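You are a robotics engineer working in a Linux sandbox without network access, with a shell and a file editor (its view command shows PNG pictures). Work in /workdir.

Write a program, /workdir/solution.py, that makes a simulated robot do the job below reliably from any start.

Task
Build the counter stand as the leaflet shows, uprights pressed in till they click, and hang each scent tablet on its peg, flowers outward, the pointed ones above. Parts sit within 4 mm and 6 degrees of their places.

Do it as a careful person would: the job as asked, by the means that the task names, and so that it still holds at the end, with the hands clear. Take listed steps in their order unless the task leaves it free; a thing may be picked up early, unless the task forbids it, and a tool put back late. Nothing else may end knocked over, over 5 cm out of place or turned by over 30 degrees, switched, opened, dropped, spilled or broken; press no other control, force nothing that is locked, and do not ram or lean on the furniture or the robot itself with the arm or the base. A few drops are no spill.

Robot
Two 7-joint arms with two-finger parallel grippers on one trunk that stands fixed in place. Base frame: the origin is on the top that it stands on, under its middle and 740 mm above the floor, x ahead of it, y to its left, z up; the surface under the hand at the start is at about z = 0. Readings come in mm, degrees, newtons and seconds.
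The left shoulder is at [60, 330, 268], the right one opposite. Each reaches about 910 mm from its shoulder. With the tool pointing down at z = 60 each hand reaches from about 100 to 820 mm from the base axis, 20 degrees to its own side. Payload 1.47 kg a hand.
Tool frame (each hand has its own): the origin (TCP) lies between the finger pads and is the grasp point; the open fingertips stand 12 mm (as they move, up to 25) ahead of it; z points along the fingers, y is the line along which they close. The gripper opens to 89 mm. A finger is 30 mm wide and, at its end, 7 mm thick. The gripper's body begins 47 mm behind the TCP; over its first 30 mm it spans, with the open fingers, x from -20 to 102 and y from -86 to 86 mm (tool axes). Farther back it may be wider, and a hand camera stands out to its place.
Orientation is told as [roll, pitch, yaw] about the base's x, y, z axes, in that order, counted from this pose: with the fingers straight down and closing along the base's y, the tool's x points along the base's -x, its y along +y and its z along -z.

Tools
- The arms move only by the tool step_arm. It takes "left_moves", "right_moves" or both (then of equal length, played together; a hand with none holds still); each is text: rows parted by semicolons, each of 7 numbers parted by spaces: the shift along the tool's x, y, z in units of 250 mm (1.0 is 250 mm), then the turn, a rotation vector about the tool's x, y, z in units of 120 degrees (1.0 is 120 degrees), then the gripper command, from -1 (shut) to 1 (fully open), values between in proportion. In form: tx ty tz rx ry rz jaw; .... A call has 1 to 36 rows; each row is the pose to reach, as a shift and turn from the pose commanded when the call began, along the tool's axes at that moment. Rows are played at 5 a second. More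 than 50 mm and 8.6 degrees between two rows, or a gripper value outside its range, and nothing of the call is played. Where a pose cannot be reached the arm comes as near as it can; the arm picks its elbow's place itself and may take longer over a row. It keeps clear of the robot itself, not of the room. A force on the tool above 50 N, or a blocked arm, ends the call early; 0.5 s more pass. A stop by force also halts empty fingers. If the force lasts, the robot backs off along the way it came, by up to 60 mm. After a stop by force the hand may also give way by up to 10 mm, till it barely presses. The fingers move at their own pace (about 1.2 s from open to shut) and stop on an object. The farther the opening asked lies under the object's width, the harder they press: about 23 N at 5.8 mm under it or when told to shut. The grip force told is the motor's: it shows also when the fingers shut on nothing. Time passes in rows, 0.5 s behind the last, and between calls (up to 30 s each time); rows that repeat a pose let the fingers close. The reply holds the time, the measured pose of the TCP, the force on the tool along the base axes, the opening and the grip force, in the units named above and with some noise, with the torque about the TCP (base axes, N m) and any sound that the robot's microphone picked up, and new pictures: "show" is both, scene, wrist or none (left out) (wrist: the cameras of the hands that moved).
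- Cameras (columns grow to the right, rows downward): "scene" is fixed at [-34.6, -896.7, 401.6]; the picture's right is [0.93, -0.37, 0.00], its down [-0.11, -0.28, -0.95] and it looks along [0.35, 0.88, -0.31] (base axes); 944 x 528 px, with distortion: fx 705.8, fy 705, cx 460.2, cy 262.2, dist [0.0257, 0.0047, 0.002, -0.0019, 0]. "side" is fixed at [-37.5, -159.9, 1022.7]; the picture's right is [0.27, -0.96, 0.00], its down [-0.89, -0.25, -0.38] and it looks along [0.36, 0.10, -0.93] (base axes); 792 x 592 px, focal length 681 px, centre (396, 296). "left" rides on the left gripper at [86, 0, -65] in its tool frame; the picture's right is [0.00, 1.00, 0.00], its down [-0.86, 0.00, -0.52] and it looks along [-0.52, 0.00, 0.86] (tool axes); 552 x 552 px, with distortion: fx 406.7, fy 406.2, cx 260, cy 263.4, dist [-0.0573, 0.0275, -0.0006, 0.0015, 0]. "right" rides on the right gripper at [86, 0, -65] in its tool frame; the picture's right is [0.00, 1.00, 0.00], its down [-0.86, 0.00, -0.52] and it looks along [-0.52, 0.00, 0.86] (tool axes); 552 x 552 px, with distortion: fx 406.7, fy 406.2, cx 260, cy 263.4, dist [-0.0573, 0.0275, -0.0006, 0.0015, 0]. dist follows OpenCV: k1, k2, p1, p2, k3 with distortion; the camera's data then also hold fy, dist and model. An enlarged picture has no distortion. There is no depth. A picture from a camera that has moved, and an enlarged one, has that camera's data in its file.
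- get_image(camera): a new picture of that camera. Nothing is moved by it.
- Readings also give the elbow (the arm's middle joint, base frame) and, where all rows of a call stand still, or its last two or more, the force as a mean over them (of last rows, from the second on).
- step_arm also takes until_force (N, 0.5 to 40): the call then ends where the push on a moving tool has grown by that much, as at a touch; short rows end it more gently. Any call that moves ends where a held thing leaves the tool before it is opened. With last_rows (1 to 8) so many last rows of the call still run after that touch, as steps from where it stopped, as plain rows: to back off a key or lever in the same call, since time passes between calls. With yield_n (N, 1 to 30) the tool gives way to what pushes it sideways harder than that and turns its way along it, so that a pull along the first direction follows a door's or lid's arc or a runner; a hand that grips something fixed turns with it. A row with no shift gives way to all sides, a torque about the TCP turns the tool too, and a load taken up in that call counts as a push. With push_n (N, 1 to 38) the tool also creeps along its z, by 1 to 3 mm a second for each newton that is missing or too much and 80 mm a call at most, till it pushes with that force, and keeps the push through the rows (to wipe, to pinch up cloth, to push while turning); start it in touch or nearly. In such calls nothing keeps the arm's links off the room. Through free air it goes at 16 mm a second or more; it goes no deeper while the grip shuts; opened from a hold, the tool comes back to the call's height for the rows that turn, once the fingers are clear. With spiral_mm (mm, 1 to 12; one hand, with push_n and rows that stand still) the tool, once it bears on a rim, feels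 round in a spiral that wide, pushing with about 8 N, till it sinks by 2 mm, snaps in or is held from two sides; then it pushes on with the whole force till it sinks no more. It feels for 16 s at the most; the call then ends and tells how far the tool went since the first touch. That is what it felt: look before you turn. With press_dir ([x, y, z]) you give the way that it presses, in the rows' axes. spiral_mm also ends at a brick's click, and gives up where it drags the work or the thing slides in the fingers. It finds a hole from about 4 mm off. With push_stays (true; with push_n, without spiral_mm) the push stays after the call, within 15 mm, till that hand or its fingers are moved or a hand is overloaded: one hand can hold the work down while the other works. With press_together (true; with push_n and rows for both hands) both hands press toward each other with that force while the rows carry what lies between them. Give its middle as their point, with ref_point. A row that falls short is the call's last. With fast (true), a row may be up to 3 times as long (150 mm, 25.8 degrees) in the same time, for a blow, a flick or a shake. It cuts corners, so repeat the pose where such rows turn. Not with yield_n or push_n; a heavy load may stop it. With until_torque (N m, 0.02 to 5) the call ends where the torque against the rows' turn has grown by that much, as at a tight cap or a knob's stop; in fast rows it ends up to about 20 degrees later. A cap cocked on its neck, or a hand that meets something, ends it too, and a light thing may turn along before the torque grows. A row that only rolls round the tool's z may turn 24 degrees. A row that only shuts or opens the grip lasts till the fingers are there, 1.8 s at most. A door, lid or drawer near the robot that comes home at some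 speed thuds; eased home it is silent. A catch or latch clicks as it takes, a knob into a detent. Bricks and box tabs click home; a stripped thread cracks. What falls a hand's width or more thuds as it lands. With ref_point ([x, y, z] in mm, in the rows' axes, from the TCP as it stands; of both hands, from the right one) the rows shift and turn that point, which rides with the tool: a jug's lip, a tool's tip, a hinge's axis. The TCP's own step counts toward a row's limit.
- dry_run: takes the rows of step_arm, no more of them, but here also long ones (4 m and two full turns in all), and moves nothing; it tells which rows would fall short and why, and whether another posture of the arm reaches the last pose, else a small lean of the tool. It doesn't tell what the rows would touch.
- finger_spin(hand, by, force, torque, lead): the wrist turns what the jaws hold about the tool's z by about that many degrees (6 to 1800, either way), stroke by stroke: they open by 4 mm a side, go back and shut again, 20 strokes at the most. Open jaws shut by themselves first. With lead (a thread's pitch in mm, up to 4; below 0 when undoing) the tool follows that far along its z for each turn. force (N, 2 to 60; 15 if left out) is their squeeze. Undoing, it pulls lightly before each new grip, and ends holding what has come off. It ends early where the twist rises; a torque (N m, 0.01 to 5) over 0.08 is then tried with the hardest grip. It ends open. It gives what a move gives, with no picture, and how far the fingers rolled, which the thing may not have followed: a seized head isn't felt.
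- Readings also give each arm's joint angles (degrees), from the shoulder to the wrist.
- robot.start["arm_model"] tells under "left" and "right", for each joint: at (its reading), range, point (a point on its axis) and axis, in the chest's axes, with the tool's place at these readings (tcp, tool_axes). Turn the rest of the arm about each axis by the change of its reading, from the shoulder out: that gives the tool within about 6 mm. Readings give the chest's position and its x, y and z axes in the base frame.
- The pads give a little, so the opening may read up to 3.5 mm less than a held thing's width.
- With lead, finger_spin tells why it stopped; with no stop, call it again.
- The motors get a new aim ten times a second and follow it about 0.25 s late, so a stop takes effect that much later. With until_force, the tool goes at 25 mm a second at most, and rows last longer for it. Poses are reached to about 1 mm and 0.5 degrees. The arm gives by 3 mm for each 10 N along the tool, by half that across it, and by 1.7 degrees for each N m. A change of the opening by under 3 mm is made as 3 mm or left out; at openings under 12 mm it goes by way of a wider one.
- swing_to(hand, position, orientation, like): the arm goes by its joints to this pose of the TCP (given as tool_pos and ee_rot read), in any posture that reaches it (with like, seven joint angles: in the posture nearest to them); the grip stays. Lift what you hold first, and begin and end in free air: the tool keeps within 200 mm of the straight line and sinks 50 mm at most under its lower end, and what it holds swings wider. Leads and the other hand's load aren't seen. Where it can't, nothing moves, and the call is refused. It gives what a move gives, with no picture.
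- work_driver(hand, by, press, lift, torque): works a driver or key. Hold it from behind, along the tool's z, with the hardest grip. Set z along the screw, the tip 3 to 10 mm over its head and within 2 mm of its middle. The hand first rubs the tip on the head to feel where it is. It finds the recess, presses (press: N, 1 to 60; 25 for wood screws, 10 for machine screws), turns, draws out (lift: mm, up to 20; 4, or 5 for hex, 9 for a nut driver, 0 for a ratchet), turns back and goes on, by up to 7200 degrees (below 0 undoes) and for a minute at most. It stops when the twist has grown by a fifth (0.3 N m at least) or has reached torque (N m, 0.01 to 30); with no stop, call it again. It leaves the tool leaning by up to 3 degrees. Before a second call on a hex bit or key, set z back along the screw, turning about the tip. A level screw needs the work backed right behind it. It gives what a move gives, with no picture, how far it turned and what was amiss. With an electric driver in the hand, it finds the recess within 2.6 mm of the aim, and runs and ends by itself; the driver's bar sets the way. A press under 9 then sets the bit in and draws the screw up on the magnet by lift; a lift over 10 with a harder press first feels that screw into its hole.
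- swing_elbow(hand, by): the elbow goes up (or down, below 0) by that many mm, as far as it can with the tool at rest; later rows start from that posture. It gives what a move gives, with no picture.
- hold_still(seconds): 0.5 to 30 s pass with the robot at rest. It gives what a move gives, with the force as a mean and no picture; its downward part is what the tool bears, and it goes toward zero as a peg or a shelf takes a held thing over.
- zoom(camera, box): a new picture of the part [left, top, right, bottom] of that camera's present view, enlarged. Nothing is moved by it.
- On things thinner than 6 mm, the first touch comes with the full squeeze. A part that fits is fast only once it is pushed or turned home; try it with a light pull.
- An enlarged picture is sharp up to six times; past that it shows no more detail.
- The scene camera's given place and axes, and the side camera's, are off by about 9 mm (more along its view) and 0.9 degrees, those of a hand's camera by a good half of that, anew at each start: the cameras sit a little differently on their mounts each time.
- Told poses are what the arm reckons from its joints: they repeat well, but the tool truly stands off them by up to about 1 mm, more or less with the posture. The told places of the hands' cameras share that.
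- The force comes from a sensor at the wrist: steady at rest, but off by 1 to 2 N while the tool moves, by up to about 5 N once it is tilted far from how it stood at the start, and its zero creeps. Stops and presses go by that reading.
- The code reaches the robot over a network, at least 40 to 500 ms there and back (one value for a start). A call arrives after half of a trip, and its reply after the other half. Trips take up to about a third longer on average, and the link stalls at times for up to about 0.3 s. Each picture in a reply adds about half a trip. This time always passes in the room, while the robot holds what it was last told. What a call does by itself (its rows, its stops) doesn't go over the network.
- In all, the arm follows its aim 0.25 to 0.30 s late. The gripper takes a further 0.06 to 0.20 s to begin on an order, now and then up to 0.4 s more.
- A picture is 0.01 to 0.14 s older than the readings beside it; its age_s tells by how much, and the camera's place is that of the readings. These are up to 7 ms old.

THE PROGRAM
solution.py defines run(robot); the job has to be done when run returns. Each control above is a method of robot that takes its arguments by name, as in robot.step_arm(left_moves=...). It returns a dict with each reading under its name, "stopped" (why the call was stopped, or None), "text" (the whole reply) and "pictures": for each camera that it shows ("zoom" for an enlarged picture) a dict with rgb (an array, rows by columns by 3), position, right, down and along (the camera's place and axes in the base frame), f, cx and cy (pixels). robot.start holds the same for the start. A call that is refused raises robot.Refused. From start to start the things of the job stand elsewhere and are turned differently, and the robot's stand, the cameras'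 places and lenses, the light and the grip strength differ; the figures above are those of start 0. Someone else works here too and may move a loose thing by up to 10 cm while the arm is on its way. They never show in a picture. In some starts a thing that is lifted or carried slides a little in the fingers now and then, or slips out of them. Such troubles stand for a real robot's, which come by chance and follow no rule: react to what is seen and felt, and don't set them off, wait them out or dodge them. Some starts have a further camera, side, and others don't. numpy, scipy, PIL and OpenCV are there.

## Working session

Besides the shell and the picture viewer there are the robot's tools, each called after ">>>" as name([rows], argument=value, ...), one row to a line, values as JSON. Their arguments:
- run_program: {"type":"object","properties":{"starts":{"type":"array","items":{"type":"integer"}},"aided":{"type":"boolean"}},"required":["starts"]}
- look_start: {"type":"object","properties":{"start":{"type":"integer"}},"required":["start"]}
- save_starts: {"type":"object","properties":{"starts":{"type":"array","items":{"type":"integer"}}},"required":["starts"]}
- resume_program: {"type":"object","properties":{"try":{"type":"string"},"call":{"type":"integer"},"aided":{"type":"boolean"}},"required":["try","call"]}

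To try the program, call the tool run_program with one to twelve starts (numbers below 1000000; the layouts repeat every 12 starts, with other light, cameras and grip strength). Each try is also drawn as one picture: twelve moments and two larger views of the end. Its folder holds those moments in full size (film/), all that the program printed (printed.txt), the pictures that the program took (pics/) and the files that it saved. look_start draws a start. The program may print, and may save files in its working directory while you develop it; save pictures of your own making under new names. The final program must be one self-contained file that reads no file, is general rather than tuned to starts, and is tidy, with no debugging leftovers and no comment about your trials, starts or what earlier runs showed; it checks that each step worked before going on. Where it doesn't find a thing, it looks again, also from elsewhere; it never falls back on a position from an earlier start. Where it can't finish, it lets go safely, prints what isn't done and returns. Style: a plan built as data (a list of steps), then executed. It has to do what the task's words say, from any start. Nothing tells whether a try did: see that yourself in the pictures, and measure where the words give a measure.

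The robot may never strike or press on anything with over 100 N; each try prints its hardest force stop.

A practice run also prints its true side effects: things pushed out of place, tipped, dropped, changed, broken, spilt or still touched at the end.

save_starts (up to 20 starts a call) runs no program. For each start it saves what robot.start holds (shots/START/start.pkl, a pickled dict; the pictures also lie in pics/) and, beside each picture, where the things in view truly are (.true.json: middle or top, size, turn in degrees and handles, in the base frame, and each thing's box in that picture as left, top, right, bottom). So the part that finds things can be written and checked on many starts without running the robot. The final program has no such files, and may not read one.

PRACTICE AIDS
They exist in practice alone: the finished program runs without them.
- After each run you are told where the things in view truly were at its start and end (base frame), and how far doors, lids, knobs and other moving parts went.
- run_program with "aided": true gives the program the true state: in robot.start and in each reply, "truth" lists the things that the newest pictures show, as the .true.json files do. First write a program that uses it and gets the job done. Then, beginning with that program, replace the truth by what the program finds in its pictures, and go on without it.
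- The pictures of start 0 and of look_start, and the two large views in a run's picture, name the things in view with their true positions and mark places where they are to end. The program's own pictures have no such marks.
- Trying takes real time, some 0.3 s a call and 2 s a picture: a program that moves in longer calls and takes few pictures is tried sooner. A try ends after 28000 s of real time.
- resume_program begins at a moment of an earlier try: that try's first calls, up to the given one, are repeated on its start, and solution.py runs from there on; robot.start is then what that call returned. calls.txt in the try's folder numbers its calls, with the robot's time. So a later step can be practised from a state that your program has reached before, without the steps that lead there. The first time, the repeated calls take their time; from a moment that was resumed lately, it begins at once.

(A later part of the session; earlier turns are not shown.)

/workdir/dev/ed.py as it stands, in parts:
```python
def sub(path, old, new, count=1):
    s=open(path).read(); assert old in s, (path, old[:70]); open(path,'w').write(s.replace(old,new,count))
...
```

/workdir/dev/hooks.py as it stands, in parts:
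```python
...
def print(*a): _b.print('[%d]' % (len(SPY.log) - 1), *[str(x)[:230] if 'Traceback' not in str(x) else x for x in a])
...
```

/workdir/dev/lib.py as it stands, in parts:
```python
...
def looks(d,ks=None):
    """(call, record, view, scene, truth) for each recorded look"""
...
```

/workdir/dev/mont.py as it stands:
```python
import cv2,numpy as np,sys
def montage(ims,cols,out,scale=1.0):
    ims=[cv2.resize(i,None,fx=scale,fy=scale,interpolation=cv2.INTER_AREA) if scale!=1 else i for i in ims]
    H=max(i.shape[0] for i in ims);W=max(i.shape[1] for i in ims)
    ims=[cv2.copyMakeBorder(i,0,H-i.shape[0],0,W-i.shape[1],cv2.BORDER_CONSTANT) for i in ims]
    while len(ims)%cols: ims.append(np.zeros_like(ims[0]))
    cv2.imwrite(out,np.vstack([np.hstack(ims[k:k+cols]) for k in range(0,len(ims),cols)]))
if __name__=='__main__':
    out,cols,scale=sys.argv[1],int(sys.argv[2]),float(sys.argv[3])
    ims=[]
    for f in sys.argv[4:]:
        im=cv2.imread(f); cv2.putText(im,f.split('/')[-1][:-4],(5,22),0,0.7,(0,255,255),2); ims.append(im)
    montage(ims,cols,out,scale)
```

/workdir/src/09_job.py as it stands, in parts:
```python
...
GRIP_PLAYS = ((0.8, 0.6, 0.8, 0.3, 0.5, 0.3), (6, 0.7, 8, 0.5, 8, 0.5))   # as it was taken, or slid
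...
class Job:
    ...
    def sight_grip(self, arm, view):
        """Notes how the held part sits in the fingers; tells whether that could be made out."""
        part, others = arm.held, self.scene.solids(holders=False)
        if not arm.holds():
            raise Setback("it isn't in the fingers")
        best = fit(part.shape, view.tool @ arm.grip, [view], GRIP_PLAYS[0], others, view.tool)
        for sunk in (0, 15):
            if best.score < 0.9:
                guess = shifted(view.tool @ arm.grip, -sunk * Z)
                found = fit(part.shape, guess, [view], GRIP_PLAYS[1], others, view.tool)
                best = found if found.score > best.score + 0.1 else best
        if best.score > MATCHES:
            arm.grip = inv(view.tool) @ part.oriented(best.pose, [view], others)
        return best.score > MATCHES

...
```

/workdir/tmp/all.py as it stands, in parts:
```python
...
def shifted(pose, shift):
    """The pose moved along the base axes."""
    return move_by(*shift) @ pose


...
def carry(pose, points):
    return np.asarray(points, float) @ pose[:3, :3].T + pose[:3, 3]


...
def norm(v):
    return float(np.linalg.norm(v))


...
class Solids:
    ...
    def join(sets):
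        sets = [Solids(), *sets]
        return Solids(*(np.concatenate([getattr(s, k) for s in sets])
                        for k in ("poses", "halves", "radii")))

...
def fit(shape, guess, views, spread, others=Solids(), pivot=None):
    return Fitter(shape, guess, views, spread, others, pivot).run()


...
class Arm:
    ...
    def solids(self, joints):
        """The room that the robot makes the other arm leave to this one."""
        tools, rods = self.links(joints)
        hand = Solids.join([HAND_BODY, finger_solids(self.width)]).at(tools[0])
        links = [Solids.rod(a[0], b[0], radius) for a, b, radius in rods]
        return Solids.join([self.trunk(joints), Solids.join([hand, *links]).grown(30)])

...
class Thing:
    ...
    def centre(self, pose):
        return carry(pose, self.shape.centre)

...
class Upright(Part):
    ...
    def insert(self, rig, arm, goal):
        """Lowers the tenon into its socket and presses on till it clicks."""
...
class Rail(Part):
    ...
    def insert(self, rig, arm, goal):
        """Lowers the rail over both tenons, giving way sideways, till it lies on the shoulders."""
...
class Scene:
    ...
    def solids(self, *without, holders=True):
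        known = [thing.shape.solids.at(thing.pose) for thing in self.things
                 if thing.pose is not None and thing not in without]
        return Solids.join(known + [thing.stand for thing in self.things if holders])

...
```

```bash
cd /workdir; cat dev/ed.py; cat dev/t90.py; cat dev/t91.py; cat dev/hooks.py; cat dev/build.sh
```

```text
def sub(path, old, new, count=1):
    s=open(path).read(); assert old in s, (path, old[:70]); open(path,'w').write(s.replace(old,new,count))
def cut(path, a, b, new):
    s=open(path).read(); i=s.index(a); j=s.index(b,i) if b else len(s); open(path,'w').write(s[:i]+new+s[j:])
G,SH,V,SE,A,PA,SC,P,J=['/workdir/src/'+n+'.py' for n in '01_geometry 02_shapes 03_vision 04_search 05_arm 06_parts 07_scene 08_planning 09_job'.split()]
# recalibrates the lenses of recorded runs, then replays the seat looks as the job does
from lib import *
import lib
class R: pass
rows=[]
for d in sys.argv[2:]:
  L=pickle.load(open(f'/workdir/runs/{d}/log.pkl','rb')); sts=pickle.load(open(f'/workdir/runs/{d}/states.pkl','rb'))
  end=min(k for k,v in sts.items() if v['step']=='find the parts'); tb=[t for t in L[0][2]['truth'] if 'base' in t['name']]
  for h in HANDS:
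    V=[(v,S,r) for k,r,v,S,t in looks(d,range(end+1)) if r['arm']==h][-8:]; lens=Lens(); lens.table=V[-1][2]['table']
    for v,_,_ in V: v.lens=lens
    S=V[-1][1]; base0=calibrate(lens,S.base.shape,S.base.pose,[v for v,_,_ in V],S.solids(S.base))
    old=sts[end]['arms'][h]['lens']['error']; lib.LENSES[d,h]=lens.error
    print(d,h,old,lens.error,base0[:3,3]-[*tb[0]['centre'][:2],0],flush=True)
  goal=None; base=base0 if base0[:3,1]@sts[max(sts)]['back']>0 else base0@turn(180*Z); prevk=0
  for k,r,v,S,truth in looks(d):
    if r['caller']!='seat' or not r['held'] or S.base.pose is None: continue
    tb=[t for t in truth if 'base' in t['name']] or tb
    rb=R(); rb.start=L[0][2]; job=Job(rb); job.scene=S; arm=job.rig.arms[r['arm']=='right']; p=S.by[r['part']]; second=prevk>k-4; prevk=k
    S.put(S.base,placed(*tb[0]['centre'][:2],0,yaw_of(base))); true=p.goal; S.put(S.base,base)
    if not second: goal,grip=p.goal,r['grip']
    arm.held,arm.grip,arm.tool,arm.width,arm.pinch=p,grip,r['tool'],r['width'],r['width']
    try:
        if not job.sight_grip(arm,v): print(d,k,'grip unseen')
        goal=job.sight_support(p,goal,[v],SUPPORT_PLAYS[second],p.shape.solids.at(arm.tool@arm.grip)); base=S.base.pose
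    except Setback as e: print(d,k,e); continue
    moved=norm((arm.grip-grip)[:3,3]); grip=arm.grip; est=arm.tool@grip
    c=[t['centre'] for t in truth if p.name.split()[-1] in t['name']]
    if not c or not second: continue
    cen=carry(est,(0,-13,11)) if 'rail' in p.name else p.centre(est); c=min(c,key=lambda c:norm(c-cen))
    kind=[w in p.name for w in ('arched','pointed','sign','upright','rail')].index(True)
    rows.append([int(d[-3:]),k,kind,*(inv(true)@goal)[:3,3],*(c-cen)@true[:3,:3],moved])
pickle.dump(np.array(rows,float),open(sys.argv[1],'wb'))
import pickle,numpy as np
np.set_printoptions(suppress=True,precision=2,linewidth=200)
R=np.vstack([pickle.load(open(f'tmp/r{k}.pkl','rb')) for k in (3,4)])
for kind,name in enumerate(('arched','pointed','sign','upright','rail')):
    s=R[R[:,2]==kind]; e=s[:,3:6]+s[:,6:9]
    print(name,len(s),'goal',s[:,3:6].mean(0),s[:,3:6].std(0),'| total mean',e.mean(0),'std',e.std(0),'max',np.abs(e).max(0))
s=R[R[:,2]<2]; e=s[:,3:6]+s[:,6:9]; print(s[np.abs(e).max(1)>1.7])
print(R[R[:,2]==2])


# ---- development only: logs every call
import pickle as _pickle, time as _time, traceback as _tb, builtins as _b, sys as _sys, base64 as _b64
np.set_printoptions(suppress=True, precision=1, linewidth=220)
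_RESUME = None
class _Spy:
    def __init__(s, robot):
        s._r = robot; s.start = robot.start; s.Refused = robot.Refused; s.log = []; s.last = robot.start; s.rec = {}; s.states = {}
        s.log.append(('start', {}, s._slim(robot.start)))
    def _slim(s, r):
        r = dict(r); r['pictures'] = {k: dict(p, rgb=cv2.imencode('.png', np.asarray(p['rgb'], np.uint8))[1]) for k, p in r.get('pictures', {}).items() if k not in ('scene', 'side')}
        return r
    def __getattr__(s, name):
        def call(**kw):
            try: r = getattr(s._r, name)(**kw)
            except s.Refused as e:
                s.log.append((name, kw, str(e))); raise
            s.log.append((name, kw, s._slim(r))); s.last = {**s.last, **r}
            if name == 'swing_to':
                d = np.array(r[kw['hand'] + '_joint angles']) - kw['like']
                if np.abs(d).max() > 15: print('   swing off', np.array(kw['like']), d)
            return r
        return call
def print(*a): _b.print('[%d]' % (len(SPY.log) - 1), *[str(x)[:230] if 'Traceback' not in str(x) else x for x in a])
_look, _recover, _carry_out, _init, _plan, _run = Rig.look, Job.recover, Job.carry_out, Job.__init__, build_plan, run
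def _spy_look(rig, arm, **kw):
    v = _look(rig, arm, **kw); S = JOB.scene; f = _sys._getframe(1)
    SPY.rec[len(SPY.log) - 1] = dict(arm=arm.name, width=arm.width, error=arm.lens.error.copy(), table=arm.lens.table, held=arm.held and arm.held.name, grip=arm.grip,
        things={t.name: (t.pose, t.placed) for t in S.things}, surveyed=S.surveyed, caller=f.f_code.co_name, tool=arm.tool, part=getattr(f.f_locals.get('part'), 'name', None))
    return v
def _state(job):
    S = job.scene
    return copy.deepcopy(dict(step=STEP, surveyed=S.surveyed, back=S.base.back, 
        start={k: v for k, v in SPY.start.items() if k in ('arm_model', 'chest axes', 'chest position')},
        calls=sum(not isinstance(r, str) for _, _, r in SPY.log) - 1,
        things={t.name: dict({k: v for k, v in vars(t).items() if k in ('pose', 'placed', 'secure', 'home', 'last_seen')}, stand=(t.stand.poses, t.stand.halves, t.stand.radii)) for t in S.things},
        arms={a.name: dict({k: getattr(a, k) for k in ('aim', 'opening', 'grip', 'pinch', 'way_out', 'resting')}, held=a.held and a.held.name, lens=vars(a.lens)) for a in job.rig.arms}))
def _spy_recover(job):
    SPY.states[len(SPY.log) - 1] = _state(job); return _recover(job)
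def _spy_carry_out(job, step):
    global STEP
    STEP = step.title; return _carry_out(job, step)
def _spy_init(job, robot):
    global JOB
    JOB = job
    if _RESUME: robot.start = {**_RESUME['start'], **robot.start}
    _init(job, robot)
    if _RESUME:
        R, S = _RESUME, job.scene; by = {t.name: t for t in S.things}
        S.surveyed, S.base.back = R['surveyed'], R['back']
        for n, p in R.get('last_seen', {}).items(): by[n].last_seen = move_by(*p - by[n].shape.centre)
        for n, d in R['things'].items(): vars(by[n]).update(d, stand=Solids(*d['stand']))
        for a in job.rig.arms:
            d = dict(R['arms'][a.name]); vars(a.lens).update(d.pop('lens')); vars(a).update(d, held=by.get(d['held']))
def build_plan(job):
    steps = _plan(job)
    if _RESUME:
        k = [s.title for s in steps].index(_RESUME['step']); steps = steps[k:k + _RESUME['count']]
    return steps
Rig.look, Job.recover, Job.carry_out, Job.__init__ = _spy_look, _spy_recover, _spy_carry_out, _spy_init
def run(robot):
    global SPY
    SPY = _Spy(robot); t = _time.process_time()
    try: _run(SPY)
    except Exception: print(_tb.format_exc())
    print('robot time', SPY.last['time_s'], 'cpu', round(_time.process_time() - t))
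    for name, what in (('log', SPY.log), ('rec', SPY.rec), ('states', SPY.states)): _pickle.dump(what, open(name + '.pkl', 'wb'))
cd /workdir; cat src/*.py dev/hooks.py > solution.py; python3 -m py_compile solution.py && python3 -m pyflakes solution.py 2>/dev/null | head
```

```bash
cd /workdir; export OMP_NUM_THREADS=1; cat > dev/t92.py <<'E'
from lib import *
for d in sys.argv[1:]:
  for k,r,v,S,truth in looks(d):
    if r['caller'] not in('seat','set_down') or not r['held']: continue
    p=S.by[r['held']]; others=S.solids(holders=False); g=v.tool@r['grip']
    b=fit(p.shape,g,[v],GRIP_PLAYS[0],others,v.tool)
    if b.score<0.9:
        fs=[fit(p.shape,shifted(g,-s*Z),[v],GRIP_PLAYS[1],others,v.tool) for s in (0,15)]
        c=[t['centre'] for t in truth if p.name.split()[-1] in t['name']]
        def err(f):
            cen=carry(f.pose,(0,-13,11)) if 'rail' in p.name else p.centre(f.pose)
            return min(norm(x-cen) for x in c) if c else -1
        print(d,k,p.name,' '.join('%.2f(%.1f)'%(f.score,err(f)) for f in [b]+fs),flush=True)
E
(python3 dev/t92.py 024_start148 024_start149 024_start150 025_start152 025_start153 025_start154 > tmp/o1.txt 2>&1 &  python3 dev/t92.py 025_start155 025_start156 025_start157 025_start158 025_start159 024_start151 > tmp/o2.txt 2>&1; wait); cat tmp/o1.txt tmp/o2.txt | cut -c1-110 | awk '{print}' | head -90
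```

```text
024_start148 64 left tall upright 0.86(1.1) 0.82(9.1) 0.74(23.7)
024_start148 83 right tall upright 0.89(1.2) 0.89(1.2) 0.73(23.1)
024_start148 86 right tall upright 0.86(1.3) 0.86(1.1) 0.81(9.7)
024_start148 104 left short upright 0.60(0.6) 0.86(0.9) 0.59(19.5)
024_start148 107 left short upright 0.80(0.8) 0.80(1.0) 0.75(8.5)
024_start148 127 right short upright 0.86(1.0) 0.87(1.1) 0.76(6.2)
024_start148 130 right short upright 0.85(0.9) 0.86(0.9) 0.83(1.1)
024_start148 168 slotted rail 0.86(1.5) 0.86(1.6) 0.87(1.0)
024_start148 171 slotted rail 0.84(1.2) 0.84(1.2) 0.85(0.6)
024_start148 212 yellow arched tablet 0.28(3.4) 0.97(1.1) 0.97(1.1)
024_start148 228 yellow arched tablet 0.85(1.2) 0.84(1.2) 0.84(1.2)
024_start148 231 yellow arched tablet 0.84(1.2) 0.84(1.2) 0.84(1.2)
024_start148 296 purple pointed tablet 0.71(1.0) 0.92(0.8) 0.91(1.2)
024_start148 299 purple pointed tablet 0.83(1.4) 0.90(4.0) 0.93(5.7)
024_start148 316 green pointed tablet 0.62(0.9) 0.92(0.8) 0.91(1.7)
024_start148 339 pink pointed tablet 0.84(1.0) 0.89(1.1) 0.89(1.8)
024_start148 357 yellow pointed tablet 0.89(1.0) 0.92(1.0) 0.91(1.8)
024_start148 360 yellow pointed tablet 0.85(1.3) 0.91(1.0) 0.89(1.3)
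024_start148 382 purple pointed tablet 0.85(1.6) 0.95(1.0) 0.95(0.9)
024_start148 385 purple pointed tablet 0.88(1.5) 0.91(1.2) 0.90(1.3)
024_start148 414 header sign 0.63(0.8) 0.82(3.7) 0.83(14.9)
024_start148 417 header sign 0.74(3.7) 0.80(3.9) 0.82(10.9)
024_start149 62 left tall upright 0.89(0.7) 0.83(7.1) 0.80(24.6)
024_start149 107 left short upright 0.79(1.2) 0.68(18.0) 0.66(21.9)
024_start149 110 left short upright 0.75(1.8) 0.56(14.5) 0.59(22.2)
024_start149 130 right short upright 0.86(0.9) 0.90(1.1) 0.66(21.4)
024_start149 133 right short upright 0.79(1.1) 0.83(1.8) 0.50(20.2)
024_start149 154 plain rail 0.47(5.2) 0.87(1.1) 0.87(1.0)
024_start149 183 slotted rail 0.87(0.8) 0.88(0.9) 0.87(0.6)
024_start149 186 slotted rail 0.83(1.2) 0.83(0.8) 0.84(0.8)
024_start149 205 pink arched tablet 0.60(2.1) 0.95(2.0) 0.96(2.1)
024_start149 245 yellow arched tablet 0.68(1.8) 0.91(1.5) 0.91(1.5)
024_start149 266 yellow arched tablet 0.89(1.4) 0.89(1.4) 0.89(1.4)
024_start149 306 green arched tablet 0.89(1.2) 0.90(1.2) 0.89(1.3)
024_start149 354 purple pointed tablet 0.83(0.9) 0.90(0.7) 0.90(0.7)
024_start149 373 purple pointed tablet 0.89(0.8) 0.92(0.8) 0.92(1.5)
024_start149 393 green pointed tablet 0.81(1.3) 0.81(1.4) 0.74(7.3)
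024_start149 411 pink pointed tablet 0.82(1.6) 0.92(0.6) 0.92(0.6)
024_start149 427 pink pointed tablet 0.48(0.9) 0.93(1.3) 0.92(2.1)
024_start149 430 pink pointed tablet 0.88(1.1) 0.86(1.4) 0.85(1.8)
024_start149 453 yellow pointed tablet 0.90(1.3) 0.94(1.3) 0.93(2.2)
024_start149 456 yellow pointed tablet 0.90(0.9) 0.92(1.3) 0.89(2.3)
024_start149 478 header sign 0.63(0.6) 0.69(4.7) 0.69(12.7)
024_start149 481 header sign 0.82(1.4) 0.78(1.8) 0.77(11.1)
024_start150 58 left tall upright 0.86(1.6) 0.91(1.0) 0.76(23.3)
024_start150 61 left tall upright 0.90(1.7) 0.92(1.3) 0.77(29.0)
024_start150 82 right tall upright 0.88(1.4) 0.89(1.6) 0.81(23.4)
024_start150 101 left short upright 0.68(1.9) 0.83(1.1) 0.49(20.1)
024_start150 104 left short upright 0.85(1.6) 0.85(1.5) 0.53(22.5)
024_start150 123 right short upright 0.67(1.7) 0.91(1.4) 0.53(19.8)
024_start150 126 right short upright 0.84(1.3) 0.84(1.4) 0.56(21.3)
024_start150 302 green arched tablet 0.85(0.9) 0.84(0.9) 0.85(0.9)
024_start150 325 green arched tablet 0.89(1.7) 0.94(1.7) 0.94(1.7)
024_start150 328 green arched tablet 0.90(1.6) 0.91(1.8) 0.90(1.8)
024_start150 358 purple pointed tablet 0.70(1.2) 0.87(0.9) 0.80(1.0)
024_start150 382 purple pointed tablet 0.87(1.8) 0.91(1.9) 0.91(1.9)
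024_start150 411 green pointed tablet 0.85(1.7) 0.84(1.9) 0.86(2.5)
024_start150 430 pink pointed tablet 0.82(1.1) 0.91(1.3) 0.90(1.3)
024_start150 454 pink pointed tablet 0.89(1.3) 0.94(1.2) 0.94(1.1)
024_start150 479 yellow pointed tablet 0.87(1.2) 0.88(1.4) 0.89(1.7)
024_start150 482 yellow pointed tablet 0.81(1.0) 0.77(2.5) 0.81(4.7)
025_start152 83 right tall upright 0.89(0.9) 0.89(1.0) 0.76(24.2)
025_start152 86 right tall upright 0.90(1.1) 0.90(1.1) 0.75(24.5)
025_start152 105 left short upright 0.85(0.5) 0.88(1.3) 0.63(20.1)
025_start152 108 left short upright 0.82(1.1) 0.83(1.4) 0.63(22.2)
025_start152 127 right short upright 0.82(1.4) 0.87(1.1) 0.65(20.8)
025_start152 130 right short upright 0.80(1.6) 0.86(0.9) 0.63(23.6)
025_start152 168 slotted rail 0.79(1.3) 0.81(1.2) 0.78(1.4)
025_start152 171 slotted rail 0.87(0.9) 0.86(0.9) 0.87(0.8)
025_start152 413 header sign 0.80(0.8) 0.87(3.6) 0.89(6.1)
025_start153 63 left tall upright 0.89(1.5) 0.85(4.4) 0.80(30.5)
025_start153 66 left tall upright 0.89(1.5) 0.73(18.6) 0.76(30.8)
025_start153 85 right tall upright 0.86(1.4) 0.83(6.4) 0.73(29.1)
025_start153 88 right tall upright 0.89(0.9) 0.90(1.1) 0.77(23.9)
025_start153 106 left short upright 0.82(0.9) 0.86(0.8) 0.55(20.9)
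025_start153 109 left short upright 0.78(1.2) 0.84(1.3) 0.48(20.3)
025_start153 127 right short upright 0.86(0.7) 0.85(0.8) 0.54(20.4)
025_start153 130 right short upright 0.82(0.8) 0.83(0.8) 0.82(0.8)
025_start153 151 plain rail 0.48(5.4) 0.88(1.1) 0.89(1.0)
025_start153 168 slotted rail 0.84(1.0) 0.82(0.8) 0.85(0.6)
025_start153 171 slotted rail 0.87(0.9) 0.87(0.9) 0.86(0.8)
025_start153 209 yellow arched tablet 0.88(1.2) 0.88(1.2) 0.88(1.1)
025_start153 212 yellow arched tablet 0.77(1.2) 0.77(1.2) 0.77(1.2)
025_start153 256 green arched tablet 0.90(1.2) 0.90(1.2) 0.90(1.2)
025_start153 346 yellow pointed tablet 0.86(1.0) 0.86(1.0) 0.86(1.0)
025_start153 349 yellow pointed tablet 0.87(0.6) 0.87(0.6) 0.87(0.6)
025_start153 372 header sign 0.49(12.9) 0.62(5.8) 0.88(4.1)
025_start153 376 header sign 0.62(9.6) 0.92(3.2) 0.95(2.5)
025_start153 379 header sign 0.76(10.1) 0.71(9.1) 0.83(5.4)
025_start153 397 header sign 0.54(9.7) 0.66(7.0) 0.71(1.5)
```

```bash
cd /workdir; python3 - <<'E'
import sys; sys.path.insert(0,'dev')
from ed import *
sub(J,"""        for sunk in (0, 15):
            if best.score < 0.9:""","""        for sunk, doubtful in ((0, 0.9), (15, 0.7)):
            if best.score < doubtful:""")
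E
sh dev/build.sh; cat src/05_arm.py
```

```text
# ---------------------------------------------------------------- the arms

SHOULDER, UPPER_ARM, ELBOW, WRIST, FLANGE = 1, 2, 3, 5, 6   # joints whose points are used
SWIVELS = (0, -15, 15, -30, 30, -45, 45, -60, 60)
LIMIT_MARGIN = np.array([6, 8, 8, 2, 8, 12, 5])
CLEARANCE = 25.0                  # what a swinging arm keeps from everything
PARKED = (-160, 18, 65, 80, 0, 85, 90)   # out to the side, with the shoulder's bulge turned away
RAISED = (-20, 0, 70, 0, 120)            # the middle joints, with the hand high up and near the shoulder
ESCAPES = (50 * Z, 110 * Z, 190 * Z, 280 * Z, 35 * X, 35 * X + 150 * Z)   # shifts toward free air
HAND_BALLS = HAND_BODY.balls(26) + (0, 0, 0, 2.0)


class Arm:
    """One arm: its kinematics, what it last read, and what it was last told."""

    def __init__(self, name, start):
        model, axes = start["arm_model"][name], start["chest axes"]
        chest = frame(start["chest position"], axes[0], axes[2])
        self.name, self.lens = name, Lens()
        self.rest = np.array(model["at"], float)
        self.low, self.high = np.array(model["range"], float).T
        self.points = carry(chest, model["point"])
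        self.axes = unit(model["axis"]) @ chest[:3, :3].T
        self.rest_tool = chest @ frame(model["tcp"], model["tool_axes"][0], model["tool_axes"][2])
        self.cross = np.cross(np.eye(3), self.axes[:, None])
        self.shoulder = self.points[SHOULDER]
        foot = self.shoulder * (1, 1, 0)
        self.column = Solids.rod(foot, self.shoulder, 80)   # with the room that the robot keeps from it
        self.read(start)
        self.aim, self.opening = self.tool, FULL_OPENING
        self.held = self.grip = self.pinch = None   # the part in the fingers, its pose there, its width
        self.way_out = []                           # the poses that lead back into free air
        self.resting = False                        # whether it is parked
        self.barred = []                            # postures that it couldn't be brought to

    def read(self, reply):
        def reading(key):
            return np.array(reply[f"{self.name}_{key}"], float)
        self.tool = tool_pose(reading("tool_pos"), reading("ee_rot"))
        self.joints, self.force = reading("joint angles"), reading("contact_force")
        self.width = float(reading("grip_width"))

    def chain(self, joints):
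        """For rows of joint angles: the tool's poses, and the joints' points and axes."""
        a = np.radians(np.atleast_2d(joints) - self.rest)[..., None, None]
        turns = np.eye(3) + np.sin(a) * self.cross + (1 - np.cos(a)) * (self.cross @ self.cross)
        links = np.tile(np.eye(4), (len(a), 7, 1, 1))
        links[..., :3, :3] = turns
        links[..., :3, 3] = self.points - (turns @ self.points[..., None])[..., 0]
        for k in range(1, 7):
            links[:, k] = links[:, k - 1] @ links[:, k]
        points = (links[..., :3, :3] @ self.points[..., None])[..., 0] + links[..., :3, 3]
        axes = (links[..., :3, :3] @ self.axes[..., None])[..., 0]
        return links[:, 6] @ self.rest_tool, points, axes

    def solve(self, joints, pose, swivels=None, rounds=8):
        """Least joint steps to the pose, as the arm takes them, and which rows get there."""
        for _ in range(rounds):
            tools, points, axes = self.chain(joints)
            turns = Rotation.from_matrix(pose[:3, :3] @ tools[:, :3, :3].transpose(0, 2, 1))
            error = np.hstack([(pose[:3, 3] - tools[:, :3, 3]) / 500, turns.as_rotvec()])
            reached = np.abs(error).max(1) < 5e-4
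            slopes = np.dstack([np.cross(axes, tools[:, None, :3, 3] - points) / 500, axes])
            if swivels is not None:
                reach = unit(points[:, WRIST] - self.shoulder)
                level = unit(np.cross(Z, reach))
                a = np.radians(swivels)[:, None]
                across = np.cos(a) * level + np.sin(a) * np.cross(reach, level)
                elbow = np.cross(axes, points[:, ELBOW, None] - points) * (np.arange(7) < 3)[:, None]
                slopes = np.dstack([slopes, np.einsum("njk,nk->nj", elbow, across) / 500])
                error = np.c_[error, np.einsum("nk,nk->n", self.shoulder - points[:, ELBOW], across) / 500]
            elif reached.all():
                break
            normal = slopes.transpose(0, 2, 1) @ slopes + 1e-4 * np.eye(error.shape[1])
            step = np.degrees(slopes @ np.linalg.solve(normal, error[..., None]))[..., 0]
            joints = joints + step / np.maximum(np.abs(step).max(1, keepdims=True) / 25, 1)
        return joints, reached

    def postures(self, pose):
        """Elbow-up postures for the pose, with the elbow swung aside by various angles."""
        offset = pose[:3, 3] - self.shoulder
        if norm(offset - 245 * pose[:3, 2]) > 715:
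            return np.zeros((0, 7))
        radius = norm(offset[:2])
        seeds = np.array([(np.degrees(np.arctan2(offset[1], offset[0])) * self.axes[0, 2],
                           np.interp(radius, (250, 700), (-40, 40)), 0,
                           np.interp(radius, (250, 700), (150, 60)), 0, 70, roll)
                          for roll in range(-180, 180, 30)])
        best = (self.chain(seeds)[0][:, :3, :3] * pose[:3, :3]).sum((1, 2)).argmax()
        joints, _ = self.solve(seeds[[best] * len(SWIVELS)], pose, SWIVELS, 11)
        joints, reached = self.solve(joints, pose)
        joints[:, ::2] = (joints[:, ::2] + 180) % 360 - 180
        for barred in self.barred:
            reached &= np.abs(joints - barred).max(1) > 10
        return joints[reached & (self.leeway(joints) > 0) & (np.abs(joints[:, 2]) < 80)]

    def strain(self, path):
        """How unhandy a joint path is: twisted, near a limit, or far from the present posture."""
        path = np.atleast_2d(path)
        return (0.05 * np.abs(path[:, [2, 4]]).max(0).sum() + 0.01 * np.abs(path[0] - self.joints).max()
                - 0.3 * min(self.leeway(path).min(), 12))

    def leeway(self, joints):
        """Degrees to spare before a joint nears its limit, or the arm is fully stretched or folded."""
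        spare = (np.minimum(joints - self.low, self.high - joints) - LIMIT_MARGIN).min(-1)
        folded = 178.5 - 10.5 * ramp(joints[..., 2], 15, 45) - joints[..., 3]
        return np.minimum(spare, np.minimum(joints[..., 3] - 20, folded))

    def follow(self, joints, poses):
        """The joint paths through the poses, from those of the postures that can follow them."""
        paths = joints[:, None]
        for pose in poses:
            if len(paths):
                joints, reached = self.solve(paths[:, -1], pose)
                good = reached & (self.leeway(joints) > 0) & (np.abs(joints - paths[:, -1]).max(1) < 20)
                paths = np.concatenate([paths, joints[:, None]], 1)[good]
        return list(paths[:, 1:])

    def links(self, joints):
        """The tool's poses, and the arm's links as rods: two ends and a radius each."""
        tools, p, axes = self.chain(joints)
        forearm = p[:, WRIST] + axes[:, 4] * ((p[:, ELBOW] - p[:, WRIST]) * axes[:, 4]).sum(1)[:, None]
        return tools, [(p[:, SHOULDER], p[:, UPPER_ARM], 62), (p[:, ELBOW], forearm, 74),
                       (forearm, p[:, WRIST], 58),
                       (p[:, WRIST] - 25 * axes[:, 5], p[:, WRIST] + 25 * axes[:, 5], 54)]

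    def hand(self, opening, load=None):
        """Balls, in the tool's axes, that fill the hand and a load given as (shape, grip)."""
        balls = [HAND_BALLS, finger_balls(round(opening))]
        return np.vstack(balls + ([carry_balls(load[1], load[0].balls)] if load else []))

    @property
    def load(self):
        return (self.held.shape, self.grip) if self.held else None

    def holds(self):
        return self.held is not None and abs(self.width - self.pinch) < 3.5

    def trunk(self, joints):
        """The column and the shoulder's bulge, with the room that the robot keeps from them."""
        bulge = self.shoulder - 60 * np.sign(self.shoulder[1]) * self.chain(joints)[2][0, SHOULDER]
        return Solids.join([self.column, Solids.rod(self.shoulder, bulge, 84)])

    def solids(self, joints):
        """The room that the robot makes the other arm leave to this one."""
        tools, rods = self.links(joints)
        hand = Solids.join([HAND_BODY, finger_solids(self.width)]).at(tools[0])
        links = [Solids.rod(a[0], b[0], radius) for a, b, radius in rods]
        return Solids.join([self.trunk(joints), Solids.join([hand, *links]).grown(30)])

    def gaps(self, path, room, hand=None):
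        """The clearance at each posture of a path: of the links, and of the hand's balls if given."""
        tools, rods = self.links(path)
        balls = np.concatenate([np.dstack([a[:, None] + np.linspace(0, 1, 7)[:, None] * (b - a)[:, None],
                                           np.full((len(a), 7), radius)]) for a, b, radius in rods], 1)
        for k, tool in enumerate(tools):
            gap = room.gap(balls[k])
            if hand is not None:
                at = carry_balls(tool, hand)
                upper = Solids.rod(rods[0][0][k], rods[0][1][k], 63)
                gap = min(gap, room.gap(at), Solids.join([self.column, upper]).gap(at))
            yield gap


@functools.cache
def finger_balls(opening):
    return finger_solids(opening).balls()


def between(start, end, step=20.0, angle=6.0):
    """Poses at even steps along the straight way from start to end, without the start."""
    shift, rotvec = end[:3, 3] - start[:3, 3], rotvec_of(end @ inv(start))
    count = int(max(np.ceil(norm(shift) / step), np.ceil(norm(rotvec) / angle), 1))
    return [move_by(*shift * t) @ turn(rotvec * t, start[:3, 3]) @ start
            for t in np.arange(1, count + 1) / count]


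def through(poses, step=20.0, angle=6.0):
    return [poses[0]] + [p for a, b in zip(poses, poses[1:]) for p in between(a, b, step, angle)]


def hand_gap(hand, poses, room):
    """The least clearance of the hand's balls along the poses."""
    least = np.inf
    for pose in through(poses, 7.0, 3.0)[::-1]:
        least = min(least, room.gap(carry_balls(pose, hand)))
        if least < 0:
            break
    return least


def line_up(arm, poses, room):
    """The best joint path for straight moves through the poses, or None."""
    way = through(poses)
    for path in sorted(arm.follow(arm.postures(way[0]), way), key=arm.strain):
        if all(gap > 6 for gap in arm.gaps(path, room)) and min(arm.gaps(path[::3], Solids(), HAND_BALLS)) > 8:
            return path
    return None


def swing_is_clear(arm, start, end, room, hand, wanted):
    """Whether the even joint move between two postures keeps the wanted clearance."""
    count = int(np.abs((end - start) * (1, 1, 0.8, 0.8, 0.5, 0.5, 0.3)).sum() / 3) + 3
    path = np.linspace(start, end, count)
    tools = arm.chain(path)[0]
    order = np.argsort(np.arange(count) * 0.618 % 1)
    return all(gap >= wanted(tools[k]) for k, gap in zip(order, arm.gaps(path[order], room, hand)))


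def shortest_chain(nodes, is_clear):
    """The shortest chain of clear legs from the first node to the second, or None."""
    cost = np.linalg.norm((nodes[:, None] - nodes) * (1, 1, 1, 1, 0.6, 0.6, 0.4), axis=-1) + 25
    clear = set()
    for _ in range(400):
        before = dijkstra(cost, indices=0, return_predecessors=True)[1]
        if before[1] < 0:
            break
        stops = [1]
        while stops[0]:
            stops.insert(0, before[stops[0]])
        for leg in (leg for leg in zip(stops, stops[1:]) if leg not in clear):
            if not is_clear(*nodes[list(leg)]):
                cost[leg] = cost[leg[::-1]] = 0
                break
            clear.add(leg)
        else:
            return list(nodes[stops[1:]])
    return None


def route(arm, goal, room, random):
    """Postures to swing through to the goal, by the shortest clear way that is found, or None."""
    nodes, hand = [arm.joints, goal], arm.hand(arm.width, arm.load)
    ends = list(zip(nodes, arm.chain(nodes)[0], arm.gaps(nodes, room, hand)))

    def wanted(tool):
        return min(CLEARANCE, *(gap - 2 + 0.12 * norm(tool[:3, 3] - end[:3, 3]) for _, end, gap in ends))

    def is_clear(start, end):
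        return swing_is_clear(arm, start, end, room, hand, wanted)
    for (joints, tool, _), shift in itertools.product(ends, ESCAPES):
        nodes += [path[-1] for path in arm.follow(joints[None], between(tool, shifted(tool, shift), 25))]
    nodes += [np.array([joints[0], *RAISED, joints[6]]) for joints in np.linspace(*nodes[:2], 4)]
    for _ in range(5):
        stops = shortest_chain(np.array(nodes), is_clear)
        if stops:
            return stops
        for _ in range(20):
            a, b = (nodes[k] for k in random.integers(len(nodes), size=2))
            node = a + (b - a) * random.random() + random.normal(size=7) * (14, 12, 6, 12, 6, 10, 25)
            if arm.leeway(node) > 0 and next(arm.gaps(node, room, hand)) >= CLEARANCE:
                nodes.append(node)
    return None


def short_legs(arm, start, end):
    """Splits a joint move till the tool stays near the straight line of each piece."""
    places = arm.chain(np.linspace(start, end, 9))[0][:, :3, 3]
    bulge = np.linalg.norm(places - np.linspace(places[0], places[-1], 9), axis=1).max()
    if bulge < 90 and places[:, 2].min() > places[[0, -1], 2].min() - 25:
        return [end]
    middle = (start + end) / 2
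    return short_legs(arm, start, middle) + short_legs(arm, middle, end)


class Setback(Exception):
    """Something didn't go as planned; the step is taken up again from what is then seen."""


class NoWay(Setback):
    """The arm can't get there from where it is."""


class Rig:
    """The robot's controls, in terms of poses."""

    def __init__(self, robot):
        self.robot = robot
        self.arms = [Arm(name, robot.start) for name in HANDS]
        self.heard, self.random = "", np.random.default_rng(0)

    def other(self, arm):
        return next(other for other in self.arms if other is not arm)

    def note(self, reply):
        for arm in self.arms:
            arm.read(reply)
        return reply

    def play(self, arm, poses, **options):
        """One call of step_arm through these poses."""
        rows = []
        for pose in poses:
            change = inv(arm.aim) @ pose
            values = [*change[:3, 3] / 250, *rotvec_of(change) / 120, 2 * arm.opening / FULL_OPENING - 1]
            rows.append(" ".join(f"{value:.5f}" for value in values))
        try:
            reply = self.note(self.robot.step_arm(**{arm.name + "_moves": ";".join(rows)}, **options))
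        except self.robot.Refused as refusal:
            raise Setback(f"a move was refused: {refusal}") from refusal
        self.heard += str(reply.get("heard") or "")
        way = through([arm.aim, *poses], 0.5) if reply["stopped"] else poses[-1:]
        arm.aim = min(way, key=lambda pose: norm(pose[:3, 3] - arm.tool[:3, 3]))
        if {"push_n", "yield_n"} & set(options) or norm(arm.aim[:3, 3] - arm.tool[:3, 3]) > 4 + norm(arm.force) / 2:
            arm.aim = arm.tool
        return reply

    def glide(self, arm, *poses, step=25.0, **options):
        """Straight moves through the poses; tells whether the tool got to the last one."""
        way = through([arm.aim, *poses], step, 6.0)[1:]
        for first in range(0, len(way), 36):
            if self.play(arm, way[first:first + 36], **options)["stopped"]:
                return False
        return True

    def move(self, arm, *poses):
        """Straight moves through free air."""
        if not self.glide(arm, *poses):
            raise Setback("the hand was stopped on its way")

    def ease(self, arm, *poses, force=8.0):
        """Slow straight moves close to things, which end at the first touch."""
        if not self.glide(arm, *poses, step=5.0, until_force=force):
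            raise Setback("the hand met something on its way")

    def set_fingers(self, arm, opening):
        arm.opening = min(opening, FULL_OPENING)
        self.play(arm, [arm.aim] * 2)

    def look(self, arm, at_load=False):
        """A picture from the hand's camera; what the hand holds only blocks it, unless it is looked at."""
        picture = self.play(arm, [arm.aim], show="wrist")["pictures"][arm.name]
        blinds = [each.trunk(each.joints).grown(-22) for each in self.arms]
        if arm.held and not at_load:
            blinds.append(arm.held.shape.solids.at(arm.tool @ arm.grip))
        return View(picture, arm.lens, arm.tool, arm.width, Solids.join(blinds))

    def swing(self, arm, joints, pose=None, splits=3):
        """An even joint move; one that is refused is made in halves."""
        pose = arm.chain(joints)[0][0] if pose is None else pose
        try:
            reply = self.note(self.robot.swing_to(
                hand=arm.name, position=pose[:3, 3].tolist(), orientation=tool_angles(pose).tolist(),
                like=joints.tolist()))
        except self.robot.Refused as refusal:
            if not splits:
                raise NoWay(f"a swing was refused: {refusal}") from refusal
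            self.swing(arm, (arm.joints + joints) / 2, None, splits - 1)
            return self.swing(arm, joints, pose, splits - 1)
        arm.aim = arm.tool if reply["stopped"] else pose
        if reply["stopped"]:
            raise Setback(f"a swing was stopped: {reply['stopped']}")

    def travel(self, arm, joints, pose, room):
        """Takes the arm through free air to a posture, with the tool at the pose."""
        stops = route(arm, joints, room, self.random)
        try:
            if stops is None:
                raise NoWay("no clear way was found for the arm")
            legs = [leg for a, b in zip([arm.joints] + stops, stops) for leg in short_legs(arm, a, b)]
            for leg in legs[:-1]:
                self.swing(arm, leg)
            self.swing(arm, joints, pose)
        except NoWay:
            arm.barred.append(joints)
            raise
```

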